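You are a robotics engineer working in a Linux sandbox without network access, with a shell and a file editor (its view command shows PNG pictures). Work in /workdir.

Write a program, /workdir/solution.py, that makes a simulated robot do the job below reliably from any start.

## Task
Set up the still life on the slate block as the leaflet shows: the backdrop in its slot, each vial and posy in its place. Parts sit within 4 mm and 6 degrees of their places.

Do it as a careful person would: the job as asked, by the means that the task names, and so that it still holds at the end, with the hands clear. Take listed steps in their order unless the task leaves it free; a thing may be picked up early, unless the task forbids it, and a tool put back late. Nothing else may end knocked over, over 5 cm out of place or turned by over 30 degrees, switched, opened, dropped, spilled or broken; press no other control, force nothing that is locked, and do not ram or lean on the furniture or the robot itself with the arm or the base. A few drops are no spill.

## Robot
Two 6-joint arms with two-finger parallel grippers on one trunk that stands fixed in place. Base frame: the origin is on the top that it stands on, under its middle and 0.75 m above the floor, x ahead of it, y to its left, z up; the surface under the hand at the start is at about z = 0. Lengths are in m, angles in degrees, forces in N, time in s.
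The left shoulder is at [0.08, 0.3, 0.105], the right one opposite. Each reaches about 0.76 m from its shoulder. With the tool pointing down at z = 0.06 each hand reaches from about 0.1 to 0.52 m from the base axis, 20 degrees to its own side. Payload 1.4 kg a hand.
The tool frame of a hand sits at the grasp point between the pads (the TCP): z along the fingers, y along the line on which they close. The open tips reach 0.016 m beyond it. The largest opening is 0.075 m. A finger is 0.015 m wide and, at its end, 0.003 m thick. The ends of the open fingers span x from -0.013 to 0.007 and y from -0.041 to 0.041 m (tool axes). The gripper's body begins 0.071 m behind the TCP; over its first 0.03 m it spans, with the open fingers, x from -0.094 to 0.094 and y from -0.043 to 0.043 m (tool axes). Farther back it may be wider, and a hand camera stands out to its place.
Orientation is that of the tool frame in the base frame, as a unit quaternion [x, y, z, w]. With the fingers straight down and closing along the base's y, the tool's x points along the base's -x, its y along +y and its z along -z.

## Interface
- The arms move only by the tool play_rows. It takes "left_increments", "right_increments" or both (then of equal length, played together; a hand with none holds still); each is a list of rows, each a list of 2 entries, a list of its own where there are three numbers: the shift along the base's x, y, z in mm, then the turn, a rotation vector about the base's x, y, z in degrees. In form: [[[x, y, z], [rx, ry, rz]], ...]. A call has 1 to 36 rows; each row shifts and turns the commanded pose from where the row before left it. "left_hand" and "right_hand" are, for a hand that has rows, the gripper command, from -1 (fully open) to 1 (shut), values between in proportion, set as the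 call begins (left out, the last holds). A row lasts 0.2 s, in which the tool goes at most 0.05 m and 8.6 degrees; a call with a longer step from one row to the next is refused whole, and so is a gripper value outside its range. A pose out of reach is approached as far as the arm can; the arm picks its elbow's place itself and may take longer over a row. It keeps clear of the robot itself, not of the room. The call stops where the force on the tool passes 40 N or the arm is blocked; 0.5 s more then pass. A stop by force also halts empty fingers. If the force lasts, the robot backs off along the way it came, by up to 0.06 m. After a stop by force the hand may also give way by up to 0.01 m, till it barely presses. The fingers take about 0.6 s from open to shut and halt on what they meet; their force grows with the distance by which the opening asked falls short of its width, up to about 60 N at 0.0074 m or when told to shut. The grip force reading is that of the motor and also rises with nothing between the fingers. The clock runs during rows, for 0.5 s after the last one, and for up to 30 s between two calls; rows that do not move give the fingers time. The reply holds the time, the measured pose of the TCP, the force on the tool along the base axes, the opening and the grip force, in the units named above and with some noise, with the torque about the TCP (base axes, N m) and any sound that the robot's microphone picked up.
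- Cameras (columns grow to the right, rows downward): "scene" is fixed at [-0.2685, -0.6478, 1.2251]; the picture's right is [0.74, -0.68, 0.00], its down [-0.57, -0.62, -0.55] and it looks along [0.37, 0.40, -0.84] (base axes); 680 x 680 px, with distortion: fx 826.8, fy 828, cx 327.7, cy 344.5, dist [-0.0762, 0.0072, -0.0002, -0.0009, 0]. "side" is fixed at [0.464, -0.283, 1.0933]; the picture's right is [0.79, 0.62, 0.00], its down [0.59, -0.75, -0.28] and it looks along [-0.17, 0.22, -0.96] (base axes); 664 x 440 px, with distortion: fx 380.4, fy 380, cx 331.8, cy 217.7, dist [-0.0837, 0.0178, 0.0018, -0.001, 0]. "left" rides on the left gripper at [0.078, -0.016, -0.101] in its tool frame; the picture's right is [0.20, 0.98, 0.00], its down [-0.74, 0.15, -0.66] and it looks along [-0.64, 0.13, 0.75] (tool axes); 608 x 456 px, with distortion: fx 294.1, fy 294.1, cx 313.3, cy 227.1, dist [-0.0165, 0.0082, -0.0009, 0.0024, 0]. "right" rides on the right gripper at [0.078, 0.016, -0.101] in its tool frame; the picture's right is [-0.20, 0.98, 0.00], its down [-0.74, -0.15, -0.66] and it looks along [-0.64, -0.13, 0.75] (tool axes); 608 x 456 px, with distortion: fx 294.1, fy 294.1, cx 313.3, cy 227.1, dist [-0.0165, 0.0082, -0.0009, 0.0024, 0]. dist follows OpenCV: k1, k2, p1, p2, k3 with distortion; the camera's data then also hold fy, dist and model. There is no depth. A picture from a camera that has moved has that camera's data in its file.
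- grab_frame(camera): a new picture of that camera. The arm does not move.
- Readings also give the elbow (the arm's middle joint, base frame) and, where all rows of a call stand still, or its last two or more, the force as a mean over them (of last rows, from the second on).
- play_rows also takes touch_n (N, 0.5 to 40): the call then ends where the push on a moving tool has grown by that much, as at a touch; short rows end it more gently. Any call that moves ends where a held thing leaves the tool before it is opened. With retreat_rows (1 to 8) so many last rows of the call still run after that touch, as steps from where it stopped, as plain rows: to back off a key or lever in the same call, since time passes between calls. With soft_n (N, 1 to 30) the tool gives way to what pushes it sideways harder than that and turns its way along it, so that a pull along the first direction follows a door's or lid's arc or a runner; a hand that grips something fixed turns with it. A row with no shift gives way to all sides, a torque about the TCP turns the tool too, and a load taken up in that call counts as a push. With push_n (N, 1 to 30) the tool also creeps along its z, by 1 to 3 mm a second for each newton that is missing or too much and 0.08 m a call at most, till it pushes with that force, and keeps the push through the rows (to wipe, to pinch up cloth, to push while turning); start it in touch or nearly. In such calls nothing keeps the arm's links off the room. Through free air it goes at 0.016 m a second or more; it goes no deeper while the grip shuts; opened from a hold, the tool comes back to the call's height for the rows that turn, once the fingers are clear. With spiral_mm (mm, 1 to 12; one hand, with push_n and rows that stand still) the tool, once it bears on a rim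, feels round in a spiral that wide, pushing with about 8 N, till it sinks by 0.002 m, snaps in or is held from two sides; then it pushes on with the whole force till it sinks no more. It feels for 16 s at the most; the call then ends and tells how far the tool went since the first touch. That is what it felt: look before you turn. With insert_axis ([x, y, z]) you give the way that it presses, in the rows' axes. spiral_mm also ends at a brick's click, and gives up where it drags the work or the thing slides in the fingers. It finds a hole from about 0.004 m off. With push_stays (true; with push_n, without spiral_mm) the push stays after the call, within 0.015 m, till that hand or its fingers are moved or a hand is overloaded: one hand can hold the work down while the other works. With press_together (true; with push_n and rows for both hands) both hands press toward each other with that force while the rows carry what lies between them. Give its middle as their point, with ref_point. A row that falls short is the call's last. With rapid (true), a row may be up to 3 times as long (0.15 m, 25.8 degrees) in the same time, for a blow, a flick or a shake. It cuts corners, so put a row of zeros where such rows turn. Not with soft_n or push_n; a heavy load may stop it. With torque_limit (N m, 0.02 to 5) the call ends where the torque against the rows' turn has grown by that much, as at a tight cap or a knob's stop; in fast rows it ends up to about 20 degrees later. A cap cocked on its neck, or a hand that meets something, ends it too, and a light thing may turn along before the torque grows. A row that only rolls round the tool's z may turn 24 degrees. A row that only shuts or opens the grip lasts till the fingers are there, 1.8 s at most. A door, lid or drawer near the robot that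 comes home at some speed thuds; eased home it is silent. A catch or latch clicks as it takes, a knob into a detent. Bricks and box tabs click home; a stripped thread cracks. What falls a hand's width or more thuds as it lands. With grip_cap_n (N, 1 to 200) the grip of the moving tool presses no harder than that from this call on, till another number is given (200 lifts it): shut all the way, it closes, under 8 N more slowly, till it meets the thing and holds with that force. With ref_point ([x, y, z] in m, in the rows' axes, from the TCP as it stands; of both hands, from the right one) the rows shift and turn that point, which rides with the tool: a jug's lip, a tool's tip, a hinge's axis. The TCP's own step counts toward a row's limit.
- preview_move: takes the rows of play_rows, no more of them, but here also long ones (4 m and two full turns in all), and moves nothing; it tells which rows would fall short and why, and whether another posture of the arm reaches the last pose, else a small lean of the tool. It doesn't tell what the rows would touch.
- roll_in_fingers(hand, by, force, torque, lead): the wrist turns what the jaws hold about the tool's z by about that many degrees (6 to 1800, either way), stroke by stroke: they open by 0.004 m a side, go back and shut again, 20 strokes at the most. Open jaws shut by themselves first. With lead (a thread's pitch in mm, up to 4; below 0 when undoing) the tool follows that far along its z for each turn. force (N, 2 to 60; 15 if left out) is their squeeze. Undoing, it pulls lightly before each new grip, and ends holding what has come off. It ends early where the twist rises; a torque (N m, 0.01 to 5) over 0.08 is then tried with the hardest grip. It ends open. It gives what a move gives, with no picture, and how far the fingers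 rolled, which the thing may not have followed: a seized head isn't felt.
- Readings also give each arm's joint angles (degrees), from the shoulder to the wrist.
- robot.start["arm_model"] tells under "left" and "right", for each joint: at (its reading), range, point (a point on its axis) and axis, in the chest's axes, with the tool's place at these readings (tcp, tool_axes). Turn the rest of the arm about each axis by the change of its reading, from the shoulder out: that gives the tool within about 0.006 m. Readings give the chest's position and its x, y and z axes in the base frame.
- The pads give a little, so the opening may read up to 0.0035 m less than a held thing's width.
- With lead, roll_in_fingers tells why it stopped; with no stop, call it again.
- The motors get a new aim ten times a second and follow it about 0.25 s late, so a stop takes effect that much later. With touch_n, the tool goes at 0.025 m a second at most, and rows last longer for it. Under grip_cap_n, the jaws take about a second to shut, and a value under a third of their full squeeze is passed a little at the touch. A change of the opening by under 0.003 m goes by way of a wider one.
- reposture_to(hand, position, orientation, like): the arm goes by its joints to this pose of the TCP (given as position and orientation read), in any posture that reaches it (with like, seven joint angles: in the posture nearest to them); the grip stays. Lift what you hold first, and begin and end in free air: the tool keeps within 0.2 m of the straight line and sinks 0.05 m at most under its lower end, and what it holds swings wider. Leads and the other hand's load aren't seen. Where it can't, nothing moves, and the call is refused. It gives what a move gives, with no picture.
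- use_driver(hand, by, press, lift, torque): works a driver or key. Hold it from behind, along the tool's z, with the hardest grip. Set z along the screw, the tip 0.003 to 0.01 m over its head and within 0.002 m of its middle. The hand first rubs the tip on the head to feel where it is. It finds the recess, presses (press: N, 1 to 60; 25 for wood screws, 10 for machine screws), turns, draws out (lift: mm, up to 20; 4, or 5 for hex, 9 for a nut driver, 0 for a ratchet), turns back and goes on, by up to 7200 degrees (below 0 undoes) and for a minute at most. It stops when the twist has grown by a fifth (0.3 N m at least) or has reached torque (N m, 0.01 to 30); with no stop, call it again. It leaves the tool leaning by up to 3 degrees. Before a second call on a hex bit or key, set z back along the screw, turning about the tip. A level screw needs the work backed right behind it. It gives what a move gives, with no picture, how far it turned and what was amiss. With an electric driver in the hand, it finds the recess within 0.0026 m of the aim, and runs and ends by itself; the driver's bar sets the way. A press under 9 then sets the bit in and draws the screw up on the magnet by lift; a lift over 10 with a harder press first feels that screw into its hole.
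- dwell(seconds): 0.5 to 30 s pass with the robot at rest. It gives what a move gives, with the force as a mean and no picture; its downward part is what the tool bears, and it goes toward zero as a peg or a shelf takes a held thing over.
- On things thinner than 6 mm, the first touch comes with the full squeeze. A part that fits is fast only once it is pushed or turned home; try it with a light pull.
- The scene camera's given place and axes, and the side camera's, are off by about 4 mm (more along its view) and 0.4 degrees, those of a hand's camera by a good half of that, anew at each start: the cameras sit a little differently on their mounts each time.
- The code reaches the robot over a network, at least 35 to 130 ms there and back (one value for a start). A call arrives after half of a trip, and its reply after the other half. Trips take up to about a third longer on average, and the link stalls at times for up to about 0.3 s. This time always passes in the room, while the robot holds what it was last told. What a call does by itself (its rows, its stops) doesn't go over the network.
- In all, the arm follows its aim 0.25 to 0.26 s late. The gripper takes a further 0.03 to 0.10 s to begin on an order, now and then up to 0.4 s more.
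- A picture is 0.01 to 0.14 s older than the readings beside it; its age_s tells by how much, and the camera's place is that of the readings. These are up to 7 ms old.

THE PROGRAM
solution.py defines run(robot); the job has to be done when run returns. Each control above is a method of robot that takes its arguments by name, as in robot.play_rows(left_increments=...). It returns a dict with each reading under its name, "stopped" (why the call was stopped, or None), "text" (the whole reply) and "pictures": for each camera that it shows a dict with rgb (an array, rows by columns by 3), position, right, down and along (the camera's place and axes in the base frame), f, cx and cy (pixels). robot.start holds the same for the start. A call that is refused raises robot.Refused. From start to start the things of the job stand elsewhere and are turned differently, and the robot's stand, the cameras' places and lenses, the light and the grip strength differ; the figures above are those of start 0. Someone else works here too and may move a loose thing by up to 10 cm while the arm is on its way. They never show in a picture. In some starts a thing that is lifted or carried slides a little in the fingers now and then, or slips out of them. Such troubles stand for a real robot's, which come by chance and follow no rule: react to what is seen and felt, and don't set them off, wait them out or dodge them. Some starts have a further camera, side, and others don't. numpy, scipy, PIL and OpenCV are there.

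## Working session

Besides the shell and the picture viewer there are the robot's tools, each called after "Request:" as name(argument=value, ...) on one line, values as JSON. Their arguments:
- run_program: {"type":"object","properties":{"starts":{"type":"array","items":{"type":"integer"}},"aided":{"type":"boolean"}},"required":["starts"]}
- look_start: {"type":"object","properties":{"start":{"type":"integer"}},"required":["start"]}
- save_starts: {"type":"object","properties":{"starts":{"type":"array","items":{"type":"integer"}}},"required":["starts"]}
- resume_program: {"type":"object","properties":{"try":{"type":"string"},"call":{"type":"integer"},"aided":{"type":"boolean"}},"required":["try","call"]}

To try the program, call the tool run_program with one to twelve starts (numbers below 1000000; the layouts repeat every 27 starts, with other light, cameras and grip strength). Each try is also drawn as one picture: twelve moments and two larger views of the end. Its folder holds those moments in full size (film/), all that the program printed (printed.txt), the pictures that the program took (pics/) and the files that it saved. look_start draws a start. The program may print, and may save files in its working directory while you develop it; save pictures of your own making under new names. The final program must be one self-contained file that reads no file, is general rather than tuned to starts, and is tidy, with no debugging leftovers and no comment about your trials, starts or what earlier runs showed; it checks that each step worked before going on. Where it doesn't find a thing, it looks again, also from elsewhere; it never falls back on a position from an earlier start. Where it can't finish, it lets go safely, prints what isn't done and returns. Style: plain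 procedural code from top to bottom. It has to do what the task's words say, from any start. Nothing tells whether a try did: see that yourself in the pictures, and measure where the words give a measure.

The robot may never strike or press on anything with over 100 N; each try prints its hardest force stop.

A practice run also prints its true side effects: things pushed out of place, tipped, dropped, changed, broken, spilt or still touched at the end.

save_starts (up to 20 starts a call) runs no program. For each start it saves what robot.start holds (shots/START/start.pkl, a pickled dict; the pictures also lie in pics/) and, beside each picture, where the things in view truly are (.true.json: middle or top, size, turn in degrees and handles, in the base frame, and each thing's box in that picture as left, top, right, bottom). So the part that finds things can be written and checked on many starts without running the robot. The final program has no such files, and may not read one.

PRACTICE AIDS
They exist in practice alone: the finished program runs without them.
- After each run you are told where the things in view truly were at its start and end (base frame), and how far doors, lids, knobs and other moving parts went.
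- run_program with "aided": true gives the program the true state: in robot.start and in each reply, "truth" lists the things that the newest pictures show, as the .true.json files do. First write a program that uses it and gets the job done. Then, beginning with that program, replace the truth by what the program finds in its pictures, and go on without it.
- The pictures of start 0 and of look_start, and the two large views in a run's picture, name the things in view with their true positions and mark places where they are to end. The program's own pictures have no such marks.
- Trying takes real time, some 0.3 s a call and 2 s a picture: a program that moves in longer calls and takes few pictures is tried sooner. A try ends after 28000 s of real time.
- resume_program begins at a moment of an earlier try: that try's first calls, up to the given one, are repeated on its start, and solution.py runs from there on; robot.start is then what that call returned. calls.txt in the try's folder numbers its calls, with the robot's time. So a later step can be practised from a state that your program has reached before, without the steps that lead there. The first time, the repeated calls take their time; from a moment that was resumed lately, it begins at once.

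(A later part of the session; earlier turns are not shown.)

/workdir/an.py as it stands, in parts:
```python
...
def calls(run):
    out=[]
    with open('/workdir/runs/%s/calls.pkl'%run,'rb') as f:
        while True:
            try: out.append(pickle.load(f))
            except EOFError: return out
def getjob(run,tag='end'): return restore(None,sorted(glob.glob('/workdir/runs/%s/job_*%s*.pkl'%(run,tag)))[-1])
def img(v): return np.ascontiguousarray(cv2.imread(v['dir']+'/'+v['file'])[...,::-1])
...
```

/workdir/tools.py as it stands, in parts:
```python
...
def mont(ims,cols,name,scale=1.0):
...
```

Request:
run_program(starts=[184,238,751,265,96,97,99,102,106], aided=true)

```text
start 184: the program ran to its end; ended at 1173 s after 609 calls; force stops 0; side effects: none; picture: runs/030_start184/film.png
truly, at the start (base frame, m): slate block middle [0.377, 0.027, 0.015], turned 16.0 degrees; backdrop board middle [0.133, 0.151, 0.116], turned -5.0 degrees; short glass vial middle [0.262, 0.158, 0.028], turned -86.0 degrees; pink dried posy middle [0.68, 0.036, 0.02], turned 4.0 degrees; medium glass vial middle [0.328, -0.117, 0.036], turned -71.0 degrees; yellow dried posy middle [0.684, -0.034, 0.02], turned 4.0 degrees; tall glass vial middle [0.119, -0.037, 0.044], turned 14.0 degrees; teal dried posy middle [0.675, 0.106, 0.02], turned 4.0 degrees; still life leaflet middle [0.518, 0.297, 0.133], turned 5.0 degrees; slotted block middle [0.133, 0.153, 0.013], turned -5.0 degrees; stem rest middle [0.605, 0.031, 0.007], turned 4.0 degrees
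truly, at the end (base frame, m): slate block middle [0.377, 0.027, 0.015], turned 16.0 degrees; backdrop board middle [0.368, 0.056, 0.118], turned 16.0 degrees; short glass vial middle [0.445, 0.028, 0.036], turned -104.0 degrees; pink dried posy middle [0.444, 0.027, 0.118], turned -123.0 degrees; medium glass vial middle [0.32, -0.008, 0.044], turned -76.0 degrees; yellow dried posy middle [0.319, -0.007, 0.118], turned 14.0 degrees; tall glass vial middle [0.383, 0.01, 0.052], turned -37.0 degrees; teal dried posy middle [0.382, 0.01, 0.118], turned 111.0 degrees; slotted block middle [0.134, 0.164, 0.013], turned -17.0 degrees; still life leaflet middle [0.518, 0.297, 0.133], turned 5.0 degrees
no longer seen where it was: pink posy
The still life is set up.

start 238: the program ran to its end; ended at 1242 s after 615 calls; force stops 0; side effects: none; picture: runs/030_start238/film.png
truly, at the start (base frame, m): slate block middle [0.377, 0.027, 0.015], turned 16.0 degrees; backdrop board middle [0.133, 0.151, 0.116], turned -5.0 degrees; short glass vial middle [0.262, 0.158, 0.028], turned -86.0 degrees; pink dried posy middle [0.68, 0.036, 0.02], turned 4.0 degrees; medium glass vial middle [0.328, -0.117, 0.036], turned -71.0 degrees; yellow dried posy middle [0.684, -0.034, 0.02], turned 4.0 degrees; tall glass vial middle [0.119, -0.037, 0.044], turned 14.0 degrees; teal dried posy middle [0.675, 0.106, 0.02], turned 4.0 degrees; still life leaflet middle [0.527, 0.304, 0.133], turned 3.0 degrees; slotted block middle [0.133, 0.153, 0.013], turned -5.0 degrees; stem rest middle [0.605, 0.031, 0.007], turned 4.0 degrees
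truly, at the end (base frame, m): slate block middle [0.377, 0.027, 0.015], turned 16.0 degrees; backdrop board middle [0.368, 0.056, 0.118], turned 16.0 degrees; short glass vial middle [0.445, 0.028, 0.036], turned -109.0 degrees; pink dried posy middle [0.446, 0.027, 0.118], turned 61.0 degrees; medium glass vial middle [0.32, -0.008, 0.044], turned -78.0 degrees; yellow dried posy middle [0.319, -0.009, 0.118], turned 46.0 degrees; tall glass vial middle [0.382, 0.01, 0.052], turned -37.0 degrees; teal dried posy middle [0.383, 0.01, 0.118], turned 107.0 degrees; slotted block middle [0.136, 0.164, 0.013], turned -17.0 degrees; still life leaflet middle [0.527, 0.304, 0.133], turned 3.0 degrees
the left hand has no hold of the pink posy
The still life is set up.

start 751: the program ran to its end; ended at 1299 s after 673 calls; force stops 0; side effects: none; picture: runs/030_start751/film.png
truly, at the start (base frame, m): slate block middle [0.377, 0.027, 0.015], turned 16.0 degrees; backdrop board middle [0.133, 0.151, 0.116], turned -5.0 degrees; short glass vial middle [0.262, 0.158, 0.028], turned -86.0 degrees; pink dried posy middle [0.68, 0.036, 0.02], turned 4.0 degrees; medium glass vial middle [0.328, -0.117, 0.036], turned -71.0 degrees; yellow dried posy middle [0.684, -0.034, 0.02], turned 4.0 degrees; tall glass vial middle [0.119, -0.037, 0.044], turned 14.0 degrees; teal dried posy middle [0.675, 0.106, 0.02], turned 4.0 degrees; still life leaflet middle [0.519, 0.302, 0.133], turned 3.0 degrees; slotted block middle [0.133, 0.153, 0.013], turned -5.0 degrees; stem rest middle [0.605, 0.031, 0.007], turned 4.0 degrees
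truly, at the end (base frame, m): slate block middle [0.33, 0.0, 0.015], turned 17.0 degrees; backdrop board middle [0.32, 0.029, 0.118], turned 17.0 degrees; short glass vial middle [0.397, 0.002, 0.036], turned -131.0 degrees; pink dried posy middle [0.398, 0.002, 0.118], turned 63.0 degrees; medium glass vial middle [0.273, -0.036, 0.044], turned -76.0 degrees; yellow dried posy middle [0.274, -0.035, 0.118], turned 71.0 degrees; tall glass vial middle [0.335, -0.017, 0.052], turned -7.0 degrees; teal dried posy middle [0.333, -0.018, 0.118], turned 113.0 degrees; slotted block middle [0.136, 0.163, 0.013], turned -17.0 degrees; still life leaflet middle [0.519, 0.302, 0.133], turned 3.0 degrees
no longer seen where it was: block
The still life is set up.

start 265: the program ran to its end; ended at 1147 s after 605 calls; force stops 0; side effects: none; picture: runs/030_start265/film.png
truly, at the start (base frame, m): slate block middle [0.377, 0.027, 0.015], turned 16.0 degrees; backdrop board middle [0.133, 0.151, 0.116], turned -5.0 degrees; short glass vial middle [0.262, 0.158, 0.028], turned -86.0 degrees; pink dried posy middle [0.68, 0.036, 0.02], turned 4.0 degrees; medium glass vial middle [0.328, -0.117, 0.036], turned -71.0 degrees; yellow dried posy middle [0.684, -0.034, 0.02], turned 4.0 degrees; tall glass vial middle [0.119, -0.037, 0.044], turned 14.0 degrees; teal dried posy middle [0.675, 0.106, 0.02], turned 4.0 degrees; still life leaflet middle [0.518, 0.302, 0.133], turned 3.0 degrees; slotted block middle [0.133, 0.153, 0.013], turned -5.0 degrees; stem rest middle [0.605, 0.031, 0.007], turned 4.0 degrees
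truly, at the end (base frame, m): slate block middle [0.377, 0.027, 0.015], turned 16.0 degrees; backdrop board middle [0.368, 0.056, 0.118], turned 16.0 degrees; short glass vial middle [0.445, 0.027, 0.036], turned -134.0 degrees; pink dried posy middle [0.445, 0.028, 0.118], turned 150.0 degrees; medium glass vial middle [0.32, -0.008, 0.044], turned -78.0 degrees; yellow dried posy middle [0.322, -0.009, 0.118], turned 61.0 degrees; tall glass vial middle [0.382, 0.01, 0.052], turned -37.0 degrees; teal dried posy middle [0.382, 0.011, 0.118], turned 150.0 degrees; slotted block middle [0.135, 0.164, 0.013], turned -17.0 degrees; still life leaflet middle [0.518, 0.302, 0.133], turned 3.0 degrees
no longer seen where it was: yellow posy
The still life is set up.

start 96: the program ran to its end; ended at 1182 s after 568 calls; force stops 0; side effects: none; picture: runs/030_start96/film.png
truly, at the start (base frame, m): slate block middle [0.256, 0.213, 0.015], turned -154.0 degrees; backdrop board middle [0.437, 0.369, 0.117], turned -105.0 degrees; short glass vial middle [0.262, 0.464, 0.028], turned -102.0 degrees; pink dried posy middle [0.333, -0.284, 0.02], turned -93.0 degrees; medium glass vial middle [0.278, -0.017, 0.036], turned -22.0 degrees; yellow dried posy middle [0.263, -0.28, 0.02], turned -93.0 degrees; tall glass vial middle [0.257, 0.328, 0.044], turned -67.0 degrees; teal dried posy middle [0.403, -0.288, 0.02], turned -93.0 degrees; stem rest middle [0.337, -0.21, 0.007], turned -93.0 degrees; slotted block middle [0.444, 0.369, 0.014], turned -105.0 degrees; still life leaflet middle [0.628, 0.044, 0.133], turned -89.0 degrees
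truly, at the end (base frame, m): slate block middle [0.256, 0.213, 0.015], turned -154.0 degrees; backdrop board middle [0.269, 0.185, 0.118], turned -154.0 degrees; short glass vial middle [0.19, 0.201, 0.036], turned -134.0 degrees; pink dried posy middle [0.189, 0.202, 0.118], turned 26.0 degrees; medium glass vial middle [0.307, 0.257, 0.044], turned -58.0 degrees; yellow dried posy middle [0.308, 0.256, 0.118], turned -52.0 degrees; tall glass vial middle [0.249, 0.229, 0.052], turned -71.0 degrees; teal dried posy middle [0.25, 0.23, 0.118], turned -59.0 degrees; stem rest middle [0.337, -0.21, 0.007], turned -93.0 degrees; slotted block middle [0.441, 0.366, 0.013], turned -106.0 degrees
The still life is set up.

start 97: the program ran to its end; ended at 1025 s after 503 calls; force stops 0; side effects: none; picture: runs/030_start97/film.png
truly, at the start (base frame, m): slate block middle [0.198, -0.12, 0.015], turned 127.0 degrees; backdrop board middle [0.366, 0.209, 0.116], turned -83.0 degrees; short glass vial middle [0.302, 0.337, 0.028], turned 17.0 degrees; pink dried posy middle [0.275, -0.407, 0.02], turned -72.0 degrees; medium glass vial middle [0.116, 0.044, 0.036], turned -123.0 degrees; yellow dried posy middle [0.209, -0.428, 0.02], turned -72.0 degrees; tall glass vial middle [0.181, 0.127, 0.044], turned -90.0 degrees; teal dried posy middle [0.342, -0.386, 0.02], turned -72.0 degrees; slotted block middle [0.368, 0.209, 0.013], turned -83.0 degrees; stem rest middle [0.253, -0.335, 0.007], turned -72.0 degrees; still life leaflet middle [0.517, -0.118, 0.133], turned -87.0 degrees
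truly, at the end (base frame, m): slate block middle [0.198, -0.12, 0.015], turned 127.0 degrees; backdrop board middle [0.174, -0.139, 0.118], turned -53.0 degrees; short glass vial middle [0.174, -0.058, 0.036], turned -51.0 degrees; pink dried posy middle [0.174, -0.057, 0.118], turned -125.0 degrees; medium glass vial middle [0.252, -0.161, 0.044], turned -86.0 degrees; yellow dried posy middle [0.253, -0.161, 0.118], turned -131.0 degrees; tall glass vial middle [0.213, -0.109, 0.052], turned -105.0 degrees; teal dried posy middle [0.213, -0.111, 0.118], turned -137.0 degrees; stem rest middle [0.253, -0.335, 0.007], turned -72.0 degrees; slotted block middle [0.368, 0.209, 0.013], turned -83.0 degrees; still life leaflet middle [0.517, -0.118, 0.133], turned -87.0 degrees
The still life is set up.

start 99: the program ran to its end; ended at 861 s after 403 calls; force stops 0; side effects: none; picture: runs/030_start99/film.png
truly, at the start (base frame, m): slate block middle [0.426, -0.118, 0.015], turned -81.0 degrees; backdrop board middle [0.552, 0.207, 0.116], turned -126.0 degrees; short glass vial middle [0.489, 0.095, 0.028], turned -78.0 degrees; pink dried posy middle [0.366, -0.383, 0.02], turned -104.0 degrees; medium glass vial middle [0.327, -0.11, 0.036], turned 161.0 degrees; yellow dried posy middle [0.298, -0.367, 0.02], turned -104.0 degrees; tall glass vial middle [0.45, 0.16, 0.044], turned -83.0 degrees; teal dried posy middle [0.434, -0.4, 0.02], turned -104.0 degrees; slotted block middle [0.554, 0.206, 0.013], turned -126.0 degrees; stem rest middle [0.384, -0.31, 0.007], turned -104.0 degrees
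truly, at the end (base frame, m): slate block middle [0.426, -0.118, 0.015], turned -81.0 degrees; backdrop board middle [0.457, -0.114, 0.118], turned 99.0 degrees; short glass vial middle [0.418, -0.185, 0.036], turned 13.0 degrees; pink dried posy middle [0.419, -0.185, 0.118], turned 82.0 degrees; medium glass vial middle [0.398, -0.057, 0.044], turned 168.0 degrees; yellow dried posy middle [0.398, -0.057, 0.118], turned -21.0 degrees; tall glass vial middle [0.408, -0.121, 0.052], turned -115.0 degrees; teal dried posy middle [0.409, -0.122, 0.118], turned 83.0 degrees; stem rest middle [0.384, -0.31, 0.007], turned -104.0 degrees; slotted block middle [0.554, 0.206, 0.013], turned -126.0 degrees
The still life is set up.

start 102: the program ran to its end; ended at 1517 s after 759 calls; force stops 0; side effects: none; picture: runs/030_start102/film.png
truly, at the start (base frame, m): slate block middle [0.365, -0.2, 0.015], turned 9.0 degrees; backdrop board middle [0.262, 0.159, 0.116], turned -12.0 degrees; short glass vial middle [0.03, -0.093, 0.028], turned 122.0 degrees; pink dried posy middle [0.48, -0.476, 0.02], turned -32.0 degrees; medium glass vial middle [0.271, -0.33, 0.036], turned 117.0 degrees; yellow dried posy middle [0.443, -0.535, 0.02], turned -32.0 degrees; tall glass vial middle [0.167, 0.071, 0.044], turned -32.0 degrees; teal dried posy middle [0.517, -0.416, 0.02], turned -32.0 degrees; slotted block middle [0.263, 0.161, 0.013], turned -12.0 degrees; stem rest middle [0.416, -0.436, 0.007], turned -32.0 degrees; still life leaflet middle [0.571, -0.067, 0.133], turned -43.0 degrees
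truly, at the end (base frame, m): slate block middle [0.365, -0.2, 0.015], turned 9.0 degrees; backdrop board middle [0.36, -0.17, 0.118], turned -170.0 degrees; short glass vial middle [0.432, -0.207, 0.036], turned 63.0 degrees; pink dried posy middle [0.433, -0.206, 0.118], turned 57.0 degrees; medium glass vial middle [0.304, -0.228, 0.044], turned 138.0 degrees; yellow dried posy middle [0.302, -0.228, 0.118], turned 57.0 degrees; tall glass vial middle [0.368, -0.217, 0.052], turned -80.0 degrees; teal dried posy middle [0.369, -0.22, 0.118], turned 76.0 degrees; slotted block middle [0.263, 0.161, 0.013], turned -12.0 degrees; stem rest middle [0.416, -0.436, 0.007], turned -32.0 degrees; still life leaflet middle [0.571, -0.067, 0.133], turned -43.0 degrees
The still life is set up.

start 106: the program ran to its end; ended at 1100 s after 502 calls; force stops 0; side effects: none; picture: runs/030_start106/film.png
truly, at the start (base frame, m): slate block middle [0.381, -0.235, 0.015], turned 34.0 degrees; backdrop board middle [0.286, 0.019, 0.116], turned -35.0 degrees; short glass vial middle [0.263, -0.062, 0.028], turned 130.0 degrees; pink dried posy middle [0.552, -0.371, 0.02], turned -65.0 degrees; medium glass vial middle [0.407, -0.072, 0.036], turned -138.0 degrees; yellow dried posy middle [0.488, -0.401, 0.02], turned -65.0 degrees; tall glass vial middle [0.256, 0.161, 0.044], turned -69.0 degrees; teal dried posy middle [0.615, -0.341, 0.02], turned -65.0 degrees; slotted block middle [0.287, 0.021, 0.013], turned -35.0 degrees; still life leaflet middle [0.527, 0.076, 0.133], turned -47.0 degrees; stem rest middle [0.519, -0.303, 0.007], turned -65.0 degrees
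truly, at the end (base frame, m): slate block middle [0.381, -0.235, 0.015], turned 34.0 degrees; backdrop board middle [0.363, -0.209, 0.118], turned -146.0 degrees; short glass vial middle [0.445, -0.214, 0.036], turned -118.0 degrees; pink dried posy middle [0.445, -0.214, 0.118], turned 67.0 degrees; medium glass vial middle [0.337, -0.287, 0.044], turned -22.0 degrees; yellow dried posy middle [0.336, -0.286, 0.118], turned 36.0 degrees; tall glass vial middle [0.391, -0.25, 0.052], turned -59.0 degrees; teal dried posy middle [0.391, -0.25, 0.118], turned 76.0 degrees; stem rest middle [0.519, -0.303, 0.007], turned -65.0 degrees; slotted block middle [0.287, 0.02, 0.013], turned -35.0 degrees; still life leaflet middle [0.527, 0.076, 0.133], turned -47.0 degrees
The still life is set up.
```

```bash
cd /workdir; for s in 184 238 265 751; do echo "== $s"; grep -E "PLAN|gripped|TROUBLE|FOUND|STOPPED|BUG|no travel|  down|END" runs/030_start$s/dev.txt | cut -c1-210 | grep -vE "blue|orange" | tail -n +4; done
```

```text
== 184
[254 499s cpu88] PLAN green 0.01 right (-2,35,45) [ 0.22 -0.12  0.  ]
[268 528s cpu92]   gripped green change [ 0.  0. -0. -0. -0. -0.] width 0.0182 miss [-0.1 -0.7  0.7  0.  -0.2 -0. ]
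[279 546s cpu95]   down [ 0.4  0.   0.3  0.1 -0.  -0.1] true err [-0.5  0.   0.3] tilt 0.1/1
[285 552s cpu97] PLAN green 0.01 right (-2,46,-45) None
[298 574s cpu100]   gripped green change [ 0.  -0.1  0.   0.  -0.   0. ] width 0.0189 miss [ 1.  -0.7 -0.2  0.1  0.   0. ]
[326 614s cpu118] PLAN yellow 0.007 right (-5,75,131) [ 0.25 -0.26  0.01]
[342 658s cpu121]   gripped yellow change [-0.  0. -0.  0. -0. -0.] width 0.0077 miss [ 0.4 -0.8 -0.9  0.3 -0.3  0.1]
[357 684s cpu125]   down [ 2.3  1.   1.1 -0.1 -0.3  0.1] true err [-0.7  0.4 -0.5] tilt 84.9/85
[368 700s cpu130] PLAN yellow 0.012 right (-6,104,82) None
[382 727s cpu134]   gripped yellow change [ 0.3  0.3  0.1  0.  -0.   0.1] width 0.0061 miss [ 0.   0.1 -0.6  0.1  0.1  0.1]
[411 782s cpu143] PLAN teal 0.011 left (-5,75,131) [ 0.19 -0.1   0.01]
[426 813s cpu147]   gripped teal change [ 0.  0. -0.  0. -0. -0.] width 0.0054 miss [ 0.5 -1.5  2.1 -0.1 -0.3 -0.1]
[437 832s cpu150]   down [ 0.5 -1.   2.9 -0.2 -0.  -0.1] true err [-1.1  1.5  0.3] tilt 84.9/85
[447 854s cpu154] PLAN teal 0.012 right (6,106,-68) None
[461 883s cpu158]   gripped teal change [ 0.3 -0.5 -0.  -0.  -0.   0. ] width 0.0061 miss [ 0.4 -0.4 -0.2 -0.1 -0.  -0. ]
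[493 951s cpu168] PLAN pink 0.005 left (-5,75,131) [ 0.19 -0.16  0.01]
[510 988s cpu171]   gripped pink change [ 0.  0. -0. -0.  0.  0.] width 0.0061 miss [ 1.3 -0.4 -1.8  0.   0.4  0.1]
[521 1010s cpu176]   down [-0.6  1.2  1.9  0.2  0.1 -0.1] true err [-1.3  1.2 -0.5] tilt 85.3/85
[531 1029s cpu180] PLAN pink 0.011 right (-6,104,82) None
[537 1041s cpu182] TROUBLE no longer seen where it was: pink posy ['work_on', 'bring', 'reach_and_grip', 'approach', 'glance'] 
[542 1046s cpu185] FOUND pink [ 275.55 -243.18    5.27] [ 1.   -0.02  0.09] true err [ 0.3 -0.3 -0.5] tilt 85.0/85
[550 1061s cpu189] PLAN pink 0.011 right (-6,104,82) None
[559 1080s cpu191]   gripped pink change [ 0.   0.  -0.   0.  -0.  -0.1] width 0.0067 miss [-0.2 -0.4  0.9  0.1 -0.  -0.1]
== 238
[249 499s cpu84] PLAN green 0.01 right (-2,35,45) [0.19 0.   0.  ]
[263 527s cpu88]   gripped green change [-0. -0.  0.  0.  0.  0.] width 0.0181 miss [ 0.8  0.7  1.   0.1 -0.1 -0.2]
[274 544s cpu91]   down [-0.2  1.1  0.1  0.  -0.1  0.1] true err [ 0.2 -0.2  0.1] tilt 0.1/0
[280 549s cpu92] PLAN green 0.01 right (-2,46,-45) None
[295 578s cpu95]   gripped green change [ 0.3 -0.1  0.   0.   0.  -0. ] width 0.0191 miss [-0.6 -0.  -0.7 -0.1  0.  -0. ]
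[324 623s cpu113] PLAN yellow 0.007 right (-5,55,131) [ 0.25 -0.22  0.01]
[339 666s cpu116]   gripped yellow change [-0.1 -0.  -0.  -0.   0.   0. ] width 0.0057 miss [-0.3  0.2 -0.5 -0.   0.1  0. ]
[356 696s cpu120]   down [ 1.9  0.2  0.9  0.2 -0.2 -0.1] true err [-1.9  0.5 -0.8] tilt 85.0/85
[367 714s cpu125] PLAN yellow 0.012 right (-6,104,82) None
[377 740s cpu127]   gripped yellow change [ 0.  -0.   0.   0.  -0.  -0.2] width 0.0056 miss [ 1.2  0.4  1.1  0.3 -0.2  0.1]
[388 756s cpu131] PLAN yellow 0.014 right held None
[414 809s cpu142] PLAN teal 0.011 left (-5,75,131) [ 0.18 -0.03  0.01]
[429 844s cpu146]   gripped teal change [ 0. -0.  0. -0.  0.  0.] width 0.0057 miss [-0.3  0.2 -0.5 -0.  -0.1 -0.1]
[444 878s cpu150]   down [ 0.7 -0.1  0.8 -0.2  0.   0.1] true err [-1.3  2.  -0.1] tilt 85.0/85
[455 896s cpu154] PLAN teal 0.012 right (5,107,-58) None
[469 927s cpu159]   gripped teal change [ 0.3 -0.2 -0.  -0.  -0.   0. ] width 0.0046 miss [-0.3 -0.  -0.3 -0.2  0.  -0. ]
[507 1007s cpu172] PLAN pink 0.007 left (-5,75,131) [ 0.23 -0.17  0.01]
[523 1040s cpu175]   gripped pink change [-0.  0. -0.  0. -0. -0.] width 0.0058 miss [-0.4 -0.7 -2.1 -0.1  0.1 -0.1]
[526 1053s cpu177] STOPPED stopped in row 32 (left hand): the held thing left the tool; the commanded pose is now the measured one
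[526 1053s cpu177] TROUBLE the left hand has no hold of the pink posy ['work_on', 'bring', 'put_down', 'approach', 'travel', 'carry_along'] 
[531 1056s cpu180] FOUND pink [ 29.92 -88.7    4.64] [ 0.94 -0.32  0.08] true err [-1.4  1.  -1.5] tilt 85.1/85
[541 1080s cpu184] PLAN pink 0.012 right (5,107,-58) None
[555 1109s cpu188]   gripped pink change [ 0.4 -0.2  0.  -0.  -0.   0.1] width 0.005 miss [ 0.5 -0.8 -0.5 -0.6  0.3  0.2]
== 265
[234 464s cpu82] PLAN green 0.01 right (-2,35,45) [ 0.31 -0.11  0.  ]
[248 492s cpu85]   gripped green change [ 0. -0. -0.  0.  0. -0.] width 0.0183 miss [-0.5 -0.8  0.6  0.1  0.1 -0.1]
[259 510s cpu88]   down [0.9 0.8 0.3 0.1 0.  0.1] true err [-1.3  1.   0.3] tilt 0.1/0
[265 516s cpu90] PLAN green 0.01 right (-2,46,-45) None
[278 537s cpu93]   gripped green change [-0.4 -0.1  0.1  0.  -0.  -0. ] width 0.0191 miss [ 0.3 -0.7  0.5 -0.1 -0.2  0.1]
[306 574s cpu109] PLAN yellow 0.007 right (-5,55,131) [ 0.25 -0.26  0.01]
[315 597s cpu112] TROUBLE no longer seen where it was: yellow posy ['work_on', 'bring', 'reach_and_grip', 'glance'] 
[320 601s cpu115] FOUND yellow [582.6  -78.52   7.12] [ 0.99 -0.08  0.07] true err [-3.2  0.6 -0.4] tilt 85.9/85
[329 617s cpu121] PLAN yellow 0.01 right (-5,75,131) [ 0.18 -0.15  0.01]
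[342 637s cpu124]   gripped yellow change [ 0.1 -0.1  0.1 -0.  -0.  -0. ] width 0.0044 miss [ 1.   0.5  2.9  0.2 -0.3  0.2]
[353 659s cpu128]   down [ 0.6 -0.4  1.  -0.2 -0.1 -0.1] true err [-0.2  0.1 -0.5] tilt 85.4/85
[363 677s cpu132] PLAN yellow 0.012 left (4,109,-42) None
[377 702s cpu136]   gripped yellow change [ 0.   0.2 -0.  -0.   0.  -0.1] width 0.0048 miss [-0.2  0.2 -0.  -0.   0.1  0.1]
[406 758s cpu145] PLAN teal 0.011 left (-5,75,131) [ 0.18 -0.12  0.01]
[422 798s cpu149]   gripped teal change [ 0.1  0.  -0.  -0.   0.   0. ] width 0.0062 miss [-0.4  0.1 -1.3 -0.1  0.2 -0. ]
[433 818s cpu152]   down [-0.3 -0.5  1.9 -0.2  0.1 -0. ] true err [-0.3  1.5 -0.9] tilt 85.0/84
[443 834s cpu156] PLAN teal 0.012 right (5,107,-58) None
[457 863s cpu159]   gripped teal change [-0.2 -0.4 -0.3 -0.  -0.   0. ] width 0.0051 miss [ 0.5  0.3  0.3 -0.1 -0.3  0.3]
[493 935s cpu171] PLAN pink 0.004 left (-5,75,131) [ 0.23 -0.12  0.01]
[508 964s cpu174]   gripped pink change [ 0.  0. -0. -0.  0. -0.] width 0.0055 miss [ 0.6 -0.8  2.3 -0.2 -0.3 -0.1]
[524 991s cpu178]   down [ 0.4 -0.7  2.4 -0.3 -0.1 -0. ] true err [ 0.2  1.6 -0.1] tilt 84.8/85
[535 1009s cpu183] PLAN pink 0.012 right (6,106,-68) None
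[550 1041s cpu187]   gripped pink change [-0.  -0.1 -0.   0.   0.  -0.1] width 0.0057 miss [-0.1  0.6  0.4  0.1 -0.1  0.2]
== 751
[88 217s cpu62]   gripped board change [-0.   0.2 -0.  -0.   0.  -0. ] width 0.0021 miss [-0.3 -2.6  0.4 -0.5  0.1 -0.2]
[106 245s cpu67]   gripped board change [ 0.1  0.5 -0.5  0.2 -0.1 -0.1] width 0.0021 miss [ 0.3 -0.   0.8 -0.1 -0.1  0.1]
[288 544s cpu104] PLAN green 0.01 right (-2,36,30) [ 0.36 -0.22  0.  ]
[301 568s cpu107]   gripped green change [ 0.  -0.1 -0.   0.   0.  -0. ] width 0.0183 miss [-0.6  0.9  0.9  0.3  0.1  0.2]
[312 588s cpu110]   down [ 0.9 -0.3  1.3 -0.2 -0.   0. ] true err [-0.3  0.5  1.3] tilt 0.2/1
[318 594s cpu112] PLAN green 0.01 right (-2,46,-45) None
[331 614s cpu115]   gripped green change [ 0.   0.1  0.  -0.  -0.  -0. ] width 0.0191 miss [ 0.3 -0.7 -1.  -0.1 -0.1  0. ]
[358 658s cpu129] PLAN yellow 0.007 right (-2,58,131) [ 0.28 -0.22  0.01]
[371 685s cpu132]   gripped yellow change [-0.  0.  0.  0. -0. -0.] width 0.0061 miss [-0.6  0.   1.2 -0.2 -0.2 -0.1]
[386 712s cpu137]   down [-0.5 -0.6  2.5 -0.3  0.2  0. ] true err [ 1.9  0.2 -0.1] tilt 85.4/85
[397 728s cpu142] PLAN yellow 0.012 right (-6,104,82) None
[407 753s cpu143]   gripped yellow change [ 1.   0.2  0.1  0.  -0.  -0.3] width 0.0059 miss [ 0.8 -0.1  0.4  0.2 -0.2 -0. ]
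[437 808s cpu157] PLAN teal 0.011 left (-5,75,131) [ 0.18 -0.12  0.01]
[453 846s cpu159]   gripped teal change [-0.  -0.   0.  -0.   0.   0.1] width 0.0053 miss [ 0.1 -0.4  1.6 -0.2 -0.2 -0. ]
[465 868s cpu163]   down [-0.5 -1.2  1.4 -0.1  0.  -0.2] true err [ 1.4  1.8 -0.5] tilt 85.1/84
[475 892s cpu167] PLAN teal 0.012 right (6,106,-68) None
[489 919s cpu171]   gripped teal change [ 0.1 -0.1 -0.  -0.  -0.   0.2] width 0.0057 miss [ 0.2  0.9 -0.2 -0.3 -0.1  0.3]
[516 974s cpu181] PLAN teal 0.013 right held None
[543 1030s cpu195] PLAN pink 0.005 left (-5,55,131) [ 0.16 -0.17  0.01]
[557 1059s cpu198]   gripped pink change [-0.1  0.  -0.  -0.   0.   0. ] width 0.0061 miss [ 0.1 -0.8 -1.3  0.  -0.  -0.3]
[569 1087s cpu204]   down [ 0.2  0.   1.4 -0.4  0.1 -0. ] true err [ 0.9  0.1 -1.4] tilt 85.0/85
[579 1104s cpu208] PLAN pink 0.01 right (-6,82,72) None
[593 1131s cpu212]   gripped pink change [ 0.5 -0.4  0.  -0.  -0.   0.1] width 0.0055 miss [-0.3 -0.1  0.2 -0.1 -0.  -0.1]
[617 1175s cpu223] PLAN pink 0.014 right held None
```

View /workdir/runs/030_start238/film.png

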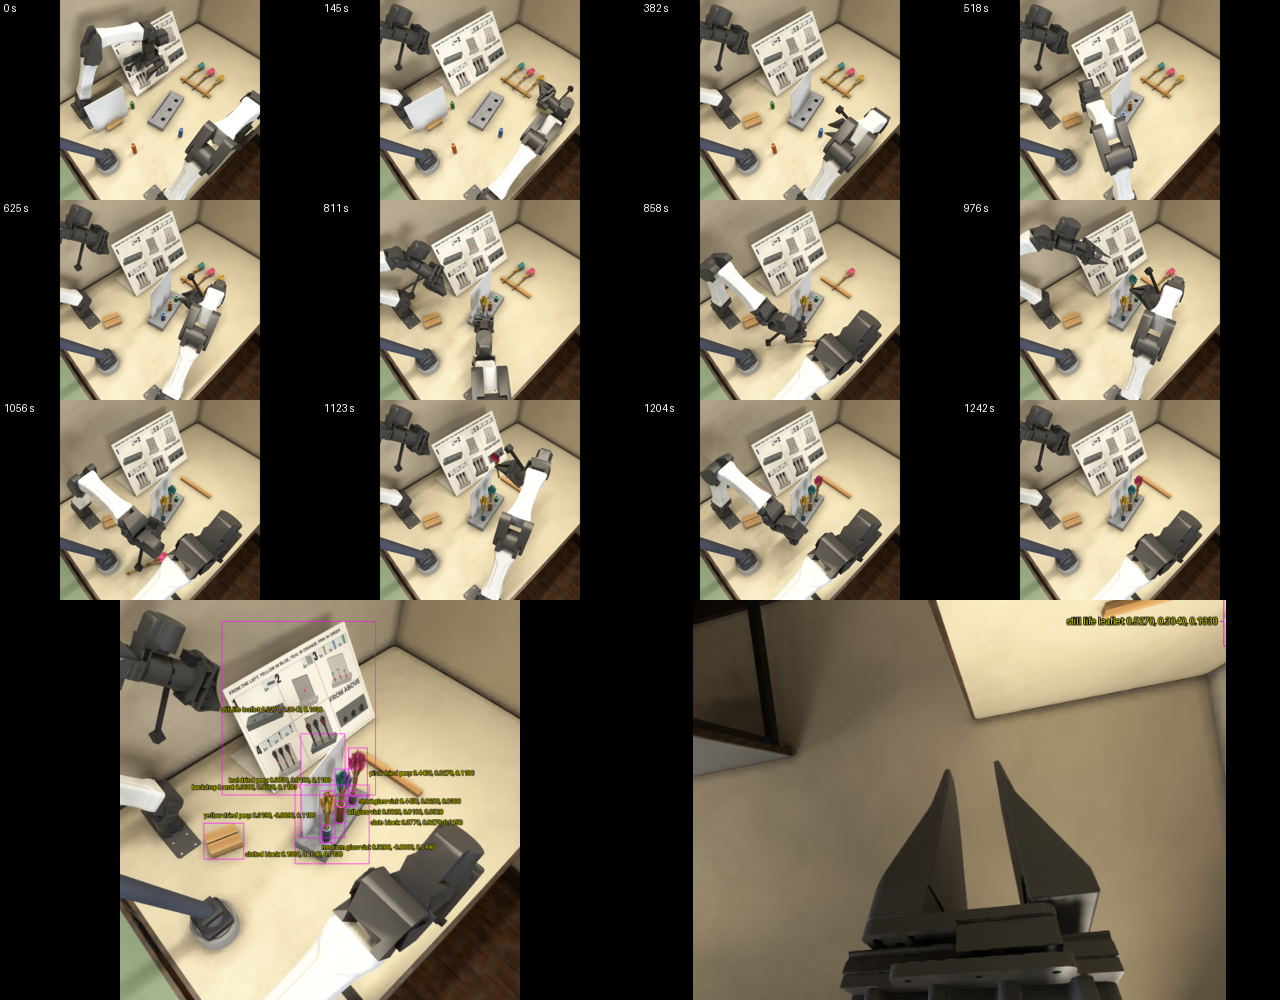

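```bash
cd /workdir && cat dev.py | head -70; sed -n 305,320p runs/030_start265/calls.txt | cut -c1-150
```

```text
import resource, pickle, time, os, traceback
np.set_printoptions(precision=2,suppress=True,linewidth=190)
DEV={'calls':0,'n':0}
def log(*a):
    with open('dev.txt','a') as f: print('[%d %.0fs cpu%.0f]'%(DEV['calls'],DEV.get('clock',0),time.process_time()),*a,file=f)
class Wrap:
    def __init__(s,r): s.r=r; s.start=r.start; s.Refused=r.Refused
    def __getattr__(s,k):
        def f(**kw):
            out=getattr(s.r,k)(**kw); DEV['calls']+=1; DEV['clock']=out.get('clock',DEV.get('clock',0))
            if out.get('truth'): DEV['truth']=out['truth']
            with open('calls.pkl','ab') as g: pickle.dump((DEV['calls'],k,kw,{a:b for a,b in out.items() if a!='pictures'}),g)
            if out.get('stopped'): log('STOPPED',out['stopped'])
            return out
        return f
_make_view=make_view
def make_view(name,picture):
    v=_make_view(name,picture); DEV['n']+=1; os.makedirs('v',exist_ok=True)
    v['file']='v/%03d_%s.png'%(DEV['n'],name); v['call']=DEV['calls']; v['dir']=os.getcwd()
    cv2.imwrite(v['file'],np.asarray(picture['rgb'],np.uint8)[...,::-1]); return v
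_mask=mask_robot
def mask_robot(view,joints,widths,mount):
    view['robot']=(dict(joints),dict(widths),mount); _mask(view,joints,widths,mount); DEV.setdefault('views',[]).append(view)
def save(job,tag):
    maps=[(v,{k:v.pop(k) for k in('rgb','free') if k in v}) for v in DEV['views']]
    pickle.dump(({k:x for k,x in job.items() if k!='robot'},STAND,JOINT_OFFSET,DEV),open('job_%03d_%s.pkl'%(DEV['calls'],tag),'wb'))
    for v,m in maps: v.update(m)
    log('saved',tag,'MB',resource.getrusage(0).ru_maxrss//1024)
def revive(v):
    v['rgb']=cv2.imread(v['dir']+'/'+v['file'])[...,::-1].copy(); v['number']=next(VIEW_NUMBERS); _mask(v,*v['robot'])
def restore(robot,path):
    job,a,b,c=pickle.load(open(path,'rb')); STAND.update(a); JOINT_OFFSET.update(b); DEV.update(c); job['robot']=robot
    for v in job['views']: revive(v)
    if robot: take_readings(job,{k:v for k,v in robot.start.items() if k!='pictures'}) if 'left_position' in robot.start else None
    return job
_sight=sight
def sight(job,view,name):
    n=len(job.get('log',[])); r=_sight(job,view,name)
    if len(job.get('log',[]))>n:
        f=job['log'][-1][2]; f['verdict']=r
        with open('sight.txt','a') as g: print(DEV['calls'],view['file'],name,r,f['hits'],f['visible'],file=g)
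    return r
MM=np.array([1e3]*3+[57.3]*3)
def mm(a,b): return np.r_[(a-b)[:3,3]*1e3,np.degrees(turn_vector(a[:3,:3]@b[:3,:3].T))].round(1)
def gs(g): return '(%d,%d,%d)'%(g[0,3]*1000,g[2,3]*1000,round(np.degrees(np.arctan2(g[0,2],-g[2,2]))))
TRUE={'slate block':'block','backdrop board':'board','short glass vial':'green','medium glass vial':'blue','tall glass vial':'orange','pink dried posy':'pink','teal dried posy':'teal','yellow dried posy':'yellow'}
def _true(name):
    T={TRUE.get(t['name']):t for t in DEV.get('truth',[])}
    if 'block' in T: DEV['tblock']=T['block']
    if name not in T or 'tblock' not in DEV: return None
    b=DEV['tblock']; return apply(inverse(flat_frame(*b['centre'][:2],np.radians(b['yaw']))),T[name]['centre']),T[name].get('tilt')
def true_offset(name):
    t=_true(name)
    return t and '%s tilt %s'%(((t[0]-apply(place_of(name,np.eye(4)),middle_of(name)))*1000).round(1),t[1])
def true_error(job,name):
    t=_true(name)
    return t and '%s tilt %.1f/%s'%(((apply(inverse(job['world']['block'])@job['world'][name],middle_of(name))-t[0])*1000).round(1),np.degrees(np.arccos(min(1,job['world'][name][2,2]))),t[1])
305 577.5 s grab_frame
306 578.1 s grab_frame
307 588.1 s play_rows
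308 593.5 s play_rows
309 593.6 s grab_frame
310 594.0 s grab_frame
311 594.6 s grab_frame
312 597.0 s play_rows
313 597.0 s grab_frame
314 597.6 s grab_frame
315 598.2 s grab_frame
316 600.6 s dwell
317 600.7 s grab_frame
318 601.2 s grab_frame
319 601.7 s grab_frame
320 602.1 s grab_frame
```

```bash
cd /workdir && cat > tmp/t85.py <<'E'
exec(open('/workdir/an.py').read())
for n,k,kw,out in calls('030_start265'):
    if 303<n<320:
        y=[(np.round(t['centre'],3).tolist(),t['yaw']) for t in out.get('truth',[]) if 'yellow' in t['name']]
        print(n,k,kw.get('camera',''),y[:1],out.get('right_position'),out.get('right_contact_force'))
job=getjob('030_start265','trouble')
V=[v for v in job['views'] if 308<v['call']<316]
mont([img(v) for v in V],3,'m.png',0.7)
print([ (v['call'],v['name']) for v in V])
E
python tmp/t85.py; grep -E "^(309|31[0-5]) .*yellow" runs/030_start265/sight.txt
```

```text
304 grab_frame right [([0.684, -0.034, 0.02], 4.0)] None None
305 grab_frame scene [([0.684, -0.034, 0.02], 4.0)] None None
306 grab_frame side [([0.684, -0.034, 0.02], 4.0)] None None
307 play_rows  [([0.684, -0.034, 0.02], 4.0)] [0.4495, -0.0012, 0.0893] [-2.0, -0.5, 0.2]
308 play_rows  [([0.684, -0.034, 0.02], 4.0)] [0.6518, -0.072, 0.148] [-0.4, 0.0, -1.0]
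309 grab_frame right [([0.684, -0.034, 0.02], 4.0)] None None
310 grab_frame scene [([0.684, -0.034, 0.02], 4.0)] None None
311 grab_frame side [([0.684, -0.034, 0.02], 4.0)] None None
312 play_rows  [([0.685, -0.088, 0.015], 81.0)] [0.6105, -0.0428, 0.0622] [-3.2, -0.2, -0.7]
313 grab_frame right [([0.685, -0.088, 0.015], 81.0)] None None
314 grab_frame scene [([0.685, -0.088, 0.015], 81.0)] None None
315 grab_frame side [([0.685, -0.088, 0.015], 81.0)] None None
316 dwell  [([0.685, -0.088, 0.015], 81.0)] [0.6107, -0.0427, 0.0626] [-1.5, -0.8, -1.1]
317 grab_frame scene [([0.685, -0.088, 0.015], 81.0)] None None
318 grab_frame side [([0.685, -0.088, 0.015], 81.0)] None None
319 grab_frame left [([0.685, -0.088, 0.015], 81.0)] None None
[(309, 'right'), (310, 'scene'), (311, 'side'), (313, 'right'), (314, 'scene'), (315, 'side')]
309 v/135_right.png yellow 1 0 0
310 v/136_scene.png yellow 1 59 71
311 v/137_side.png yellow 1 0 0
313 v/138_right.png yellow -1 5 71
314 v/139_scene.png yellow -1 1 48
315 v/140_side.png yellow 0 0 5
```

View /workdir/tmp/m.png

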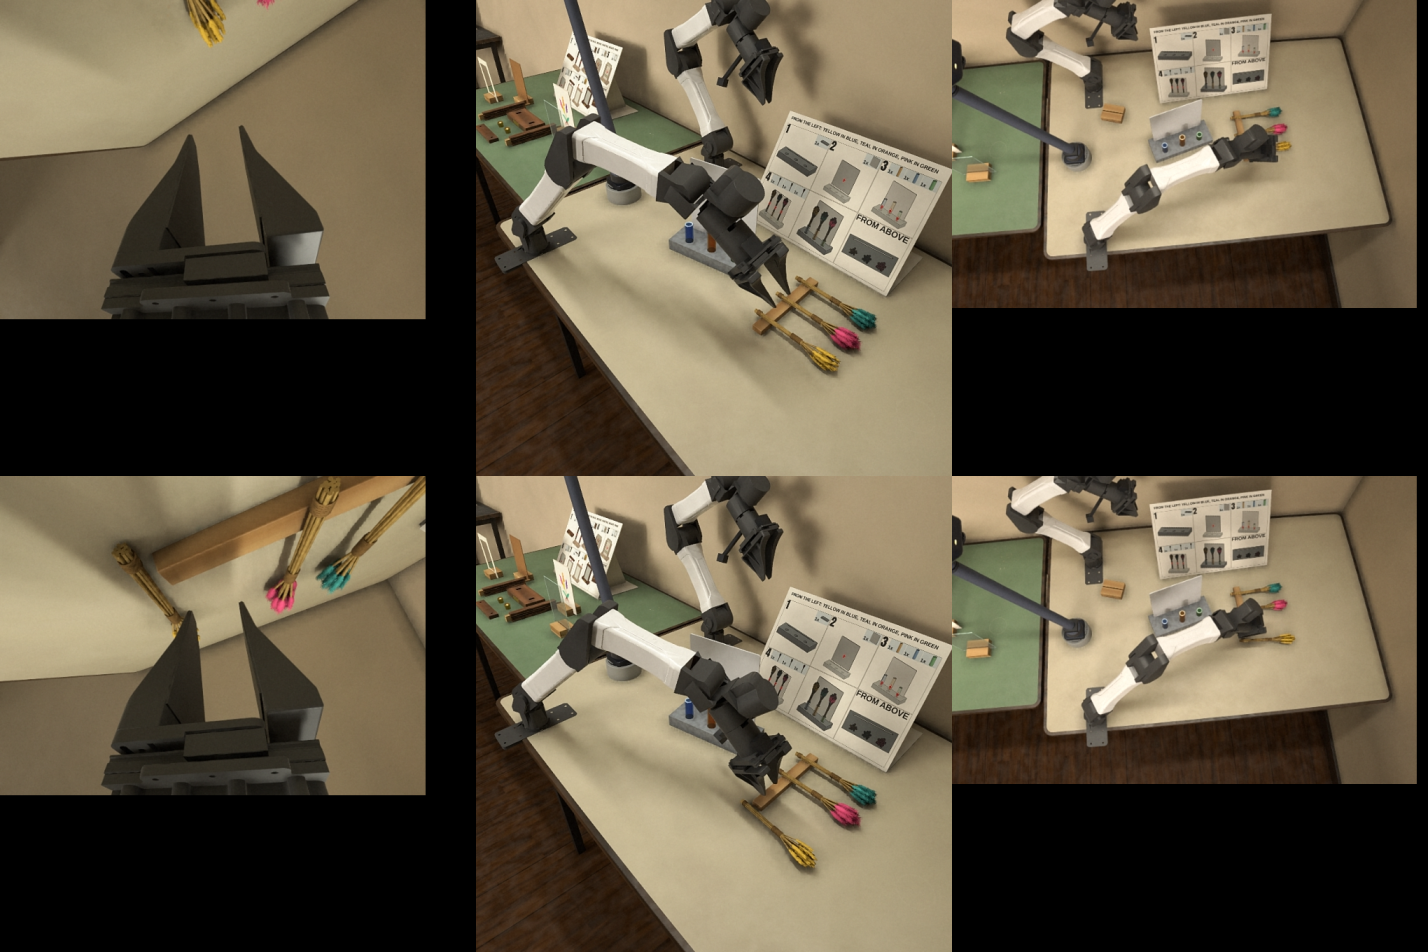

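```bash
cd /workdir && grep -E "PLAN|HANDOVER|OFFER|REVIEW|STRAIGHTEN|TROUBLE|FOUND|STOPPED|BUG|no travel|END" runs/030_start102/dev.txt | cut -c1-150; for s in 184 238 751 265 96 97 99 106; do grep END runs/030_start$s/dev.txt | tail -1 | sed 's/ tilt [0-9.None]*//g; s/[(),'"'"']//g; s/  */ /g' | cut -c1-230; done; grep -c BUG runs/030_*/dev.txt
```

```text
[57 156s cpu45] PLAN board 0.01 left (30,210,30) None
[71 187s cpu49] HANDOVER 0.01 (80,140,-70)
[106 258s cpu56] OFFER board 1 (4, 9) 1.0 [-5.2 -2.6  3.9] [-4.3 -2.6 -1.4] [-3.2 -0.3 -7.5] [-4.4 -0.7 -7.9] [  0.6  -1.2 -16.2] true off [-1.2 -0.4 
[191 390s cpu71] REVIEW board 4 [-0.8 -3.3  0.3] true [-0.7 -3.6  0. ] tilt 2
[191 390s cpu71] STRAIGHTEN board 0.022 right (0,210,60)
[215 433s cpu76] REVIEW board 4 [-0.6 -0.1 -0.3] true [-0.2 -0.6  0. ] tilt 0
[215 433s cpu77] PLAN blue 0.019 right (-2,62,-45) None
[244 484s cpu84] OFFER blue 1 (8, 0) -1.0 [-1.8 -0.2  4. ] [-1.6 -2.3 -1.8] [ 0.1 -2.7 -8. ] [ -0.7  -1.7 -15.8] true off [ 0.4 -0.1  6. ] tilt 1
[253 495s cpu86] REVIEW blue 3 [-0.1  0.2 -0.1] true [ 0.4 -0.1  0. ] tilt 0
[253 495s cpu88] PLAN orange 0.019 right (-2,78,-45) None
[284 564s cpu96] OFFER orange 1 (8, 0) -1.0 [-0.9 -1.   4. ] [-3.6 -1.5 -2.7] [-1.3 -2.5 -7.2] [ -2.6  -1.5 -13.6] true off [0.3 0.7 8. ] tilt 1
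[293 576s cpu98] REVIEW orange 2 [ 0.  -0.4 -0.3] true [0.3 0.7 0. ] tilt 0
[293 576s cpu98] PLAN green 0.01 right (-2,46,-45) None
[321 639s cpu106] OFFER green 1 (8, 0) -1.0 [-0.7  0.8  4.2] [-3.5  2.7 -1.8] [ 1.4 -0.3 -8.4] [  0.5   1.  -14.3] true off [0.1 0.6 8. ] tilt 1
[329 650s cpu108] REVIEW green 1 [-0.2 -0.1 -0.1] true [ 1.1  0.4 -0. ] tilt 0
[334 659s cpu111] REVIEW board 4 [-0.7 -0.2  0.3] true [-0.2 -0.6  0. ] tilt 0
[334 659s cpu116] PLAN pink 0.012 right (-6,102,100) [ 0.14 -0.43  0.01]
[376 739s cpu131] PLAN pink 0.012 right (-6,104,82) None
[409 811s cpu141] PLAN pink 0.014 right held None
[423 843s cpu144] OFFER pink 1 (4, 0) 1.0 [0.6 0.5 6.2] [ 0.9 -0.5 -2.3] [ 0.1 -3.6 -7.1] [ -0.7  -3.  -14.8] true off [-0.8  1.7 34. ] tilt 1
[436 865s cpu148] REVIEW pink 4 [ 0.8  0.2 -0. ] true [1.2 1.4 0. ] tilt 0
[436 865s cpu150] PLAN teal 0.013 right (-5,99,125) [ 0.21 -0.5   0.01]
[475 933s cpu162] PLAN teal 0.012 right (6,106,-68) None
[507 986s cpu174] PLAN teal 0.013 right held [ 0.25 -0.49  0.01]
[528 1029s cpu184] PLAN teal 0.013 right (5,107,-58) None
[565 1109s cpu200] PLAN teal 0.014 right held None
[581 1149s cpu206] OFFER teal 1 (4, 0) -1.0 [ 0.9 -0.5  6.5] [ 0.9 -0.1 -3.3] [-0.2 -1.9 -5.7] [  1.3  -0.  -13.8] true off [ 2.3  0.4 70. ] tilt 0
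[602 1190s cpu217] REVIEW teal 8 [ 0.5 -2.3 -0.1] true [ 0.8 -2.4  0. ] tilt 2
[602 1190s cpu218] PLAN yellow 0.012 right (-5,99,125) [ 0.24 -0.44  0.01]
[642 1264s cpu232] PLAN yellow 0.012 right (-6,104,82) None
[663 1303s cpu239] PLAN yellow 0.013 right held [ 0.28 -0.34  0.01]
[689 1356s cpu249] PLAN yellow 0.012 right (6,106,-68) None
[716 1419s cpu256] OFFER yellow 1 (4, 0) -1.0 [ 0.5 -0.9  5.4] [-0.1 -0.5 -1.2] [-0.6  1.7 -5.5] [ -1.7  -0.9 -10.8] true off [ 0.4 -0.1 55. ] tilt 1
[729 1439s cpu264] REVIEW yellow 4 [-1.4  0.2 -0. ] true [-1.6  0.2  0. ] tilt 0
[736 1464s cpu269] REVIEW board 4 [-0.  -0.1 -0.3] true [-0.2 -0.6  0. ] tilt 0
[742 1478s cpu272] REVIEW yellow 3 [-1.3  0.3 -0. ] true [-1.6  0.2  0. ] tilt 0
[751 1494s cpu279] REVIEW teal 5 [ 0.4 -2.3 -0.1] true [ 0.8 -2.4  0. ] tilt 2
[757 1505s cpu285] REVIEW pink 3 [ 0.9  0.5 -0. ] true [1.2 1.4 0. ] tilt 0
[759 1516s cpu285] END ('board', '[-0.2 -0.6  0. ] tilt 0') ('blue', '[ 0.4 -0.1  0. ] tilt 0') ('orange', '[0.3 0.7 0. ] tilt 0') ('green', '[ 0.1  0
[609 1173s cpu214] END board [-0.7 -0.6 0. ] blue [0.6 0.1 0. ] orange [1.1 0. 0. ] green [ 0.6 0.2 -0. ] yellow [-0.1 1.3 0. ] teal [0.1 0.3 0. ] pink [-0.6 -0.5 0. ]
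[615 1242s cpu215] END board [-0.7 -0.6 0. ] blue [0.6 0.1 0. ] orange [0.1 0.3 0. ] green [ 0.6 0.2 -0. ] yellow [-0.7 -0.6 0. ] teal [1.1 0. 0. ] pink [ 1.3 -1. 0. ]
[673 1299s cpu250] END board [-1.1 -0.3 0. ] blue [-0. 0.2 0. ] orange [-0.2 0.3 0. ] green [-0.3 0.3 -0. ] yellow [1.2 0.9 0. ] teal [-2.4 -0.1 0. ] pink [0.6 0. 0. ]
[605 1147s cpu211] END board [-0.7 -0.6 0. ] blue [0.6 0.1 0. ] orange [0.1 0.3 0. ] green [ 0.4 -0.7 -0. ] yellow [ 2.2 -1.4 0. ] teal [0.4 1.2 0. ] pink [0.6 0.2 0. ]
[568 1182s cpu184] END board [ 0.6 -0.1 0. ] blue [-0.1 0.8 0. ] orange [-0.7 0.6 0. ] green [-0.4 -0.1 -0. ] yellow [-0.6 2.1 0. ] teal [-2.1 0.1 0. ] pink [ 0. -1.5 0. ]
[503 1025s cpu160] END board [-0.7 -0.4 0. ] blue [-0.2 -0.5 0. ] orange [-0.2 -0.6 0. ] green [-1. -0.1 -0. ] yellow [-0.8 -1.3 0. ] teal [-1.8 0.6 0. ] pink [-0.2 -0.7 0. ]
[403 861s cpu135] END board [0.9 0.2 0. ] blue [ 0.4 -0.1 0. ] orange [ 0.1 -0.2 0. ] green [-0.1 -0.4 -0. ] yellow [ 0.4 -0.1 0. ] teal [1.3 0.6 0. ] pink [0.1 0.6 0. ]
[502 1100s cpu175] END board [-0.4 0.6 0. ] blue [-0.6 -0.5 0. ] orange [-0.1 -0. 0. ] green [-0.2 -0.4 -0. ] yellow [-0.8 0.9 0. ] teal [-0.1 -0. 0. ] pink [-0.2 -0.4 0. ]
runs/030_start102/dev.txt:0
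runs/030_start106/dev.txt:0
runs/030_start184/dev.txt:0
runs/030_start238/dev.txt:0
runs/030_start265/dev.txt:0
runs/030_start751/dev.txt:0
runs/030_start96/dev.txt:0
runs/030_start97/dev.txt:0
runs/030_start99/dev.txt:0
```

```bash
cd /workdir; grep -ln "side" tmp/x*.py; for d in runs/*; do ls $d/pics 2>/dev/null | grep -q side || echo -n "$(basename $d) "; done; df -h /workdir | tail -1
```

```text
tmp/x10.py
010_start10 /dev/vda        252G   34G   48G  42% /
```

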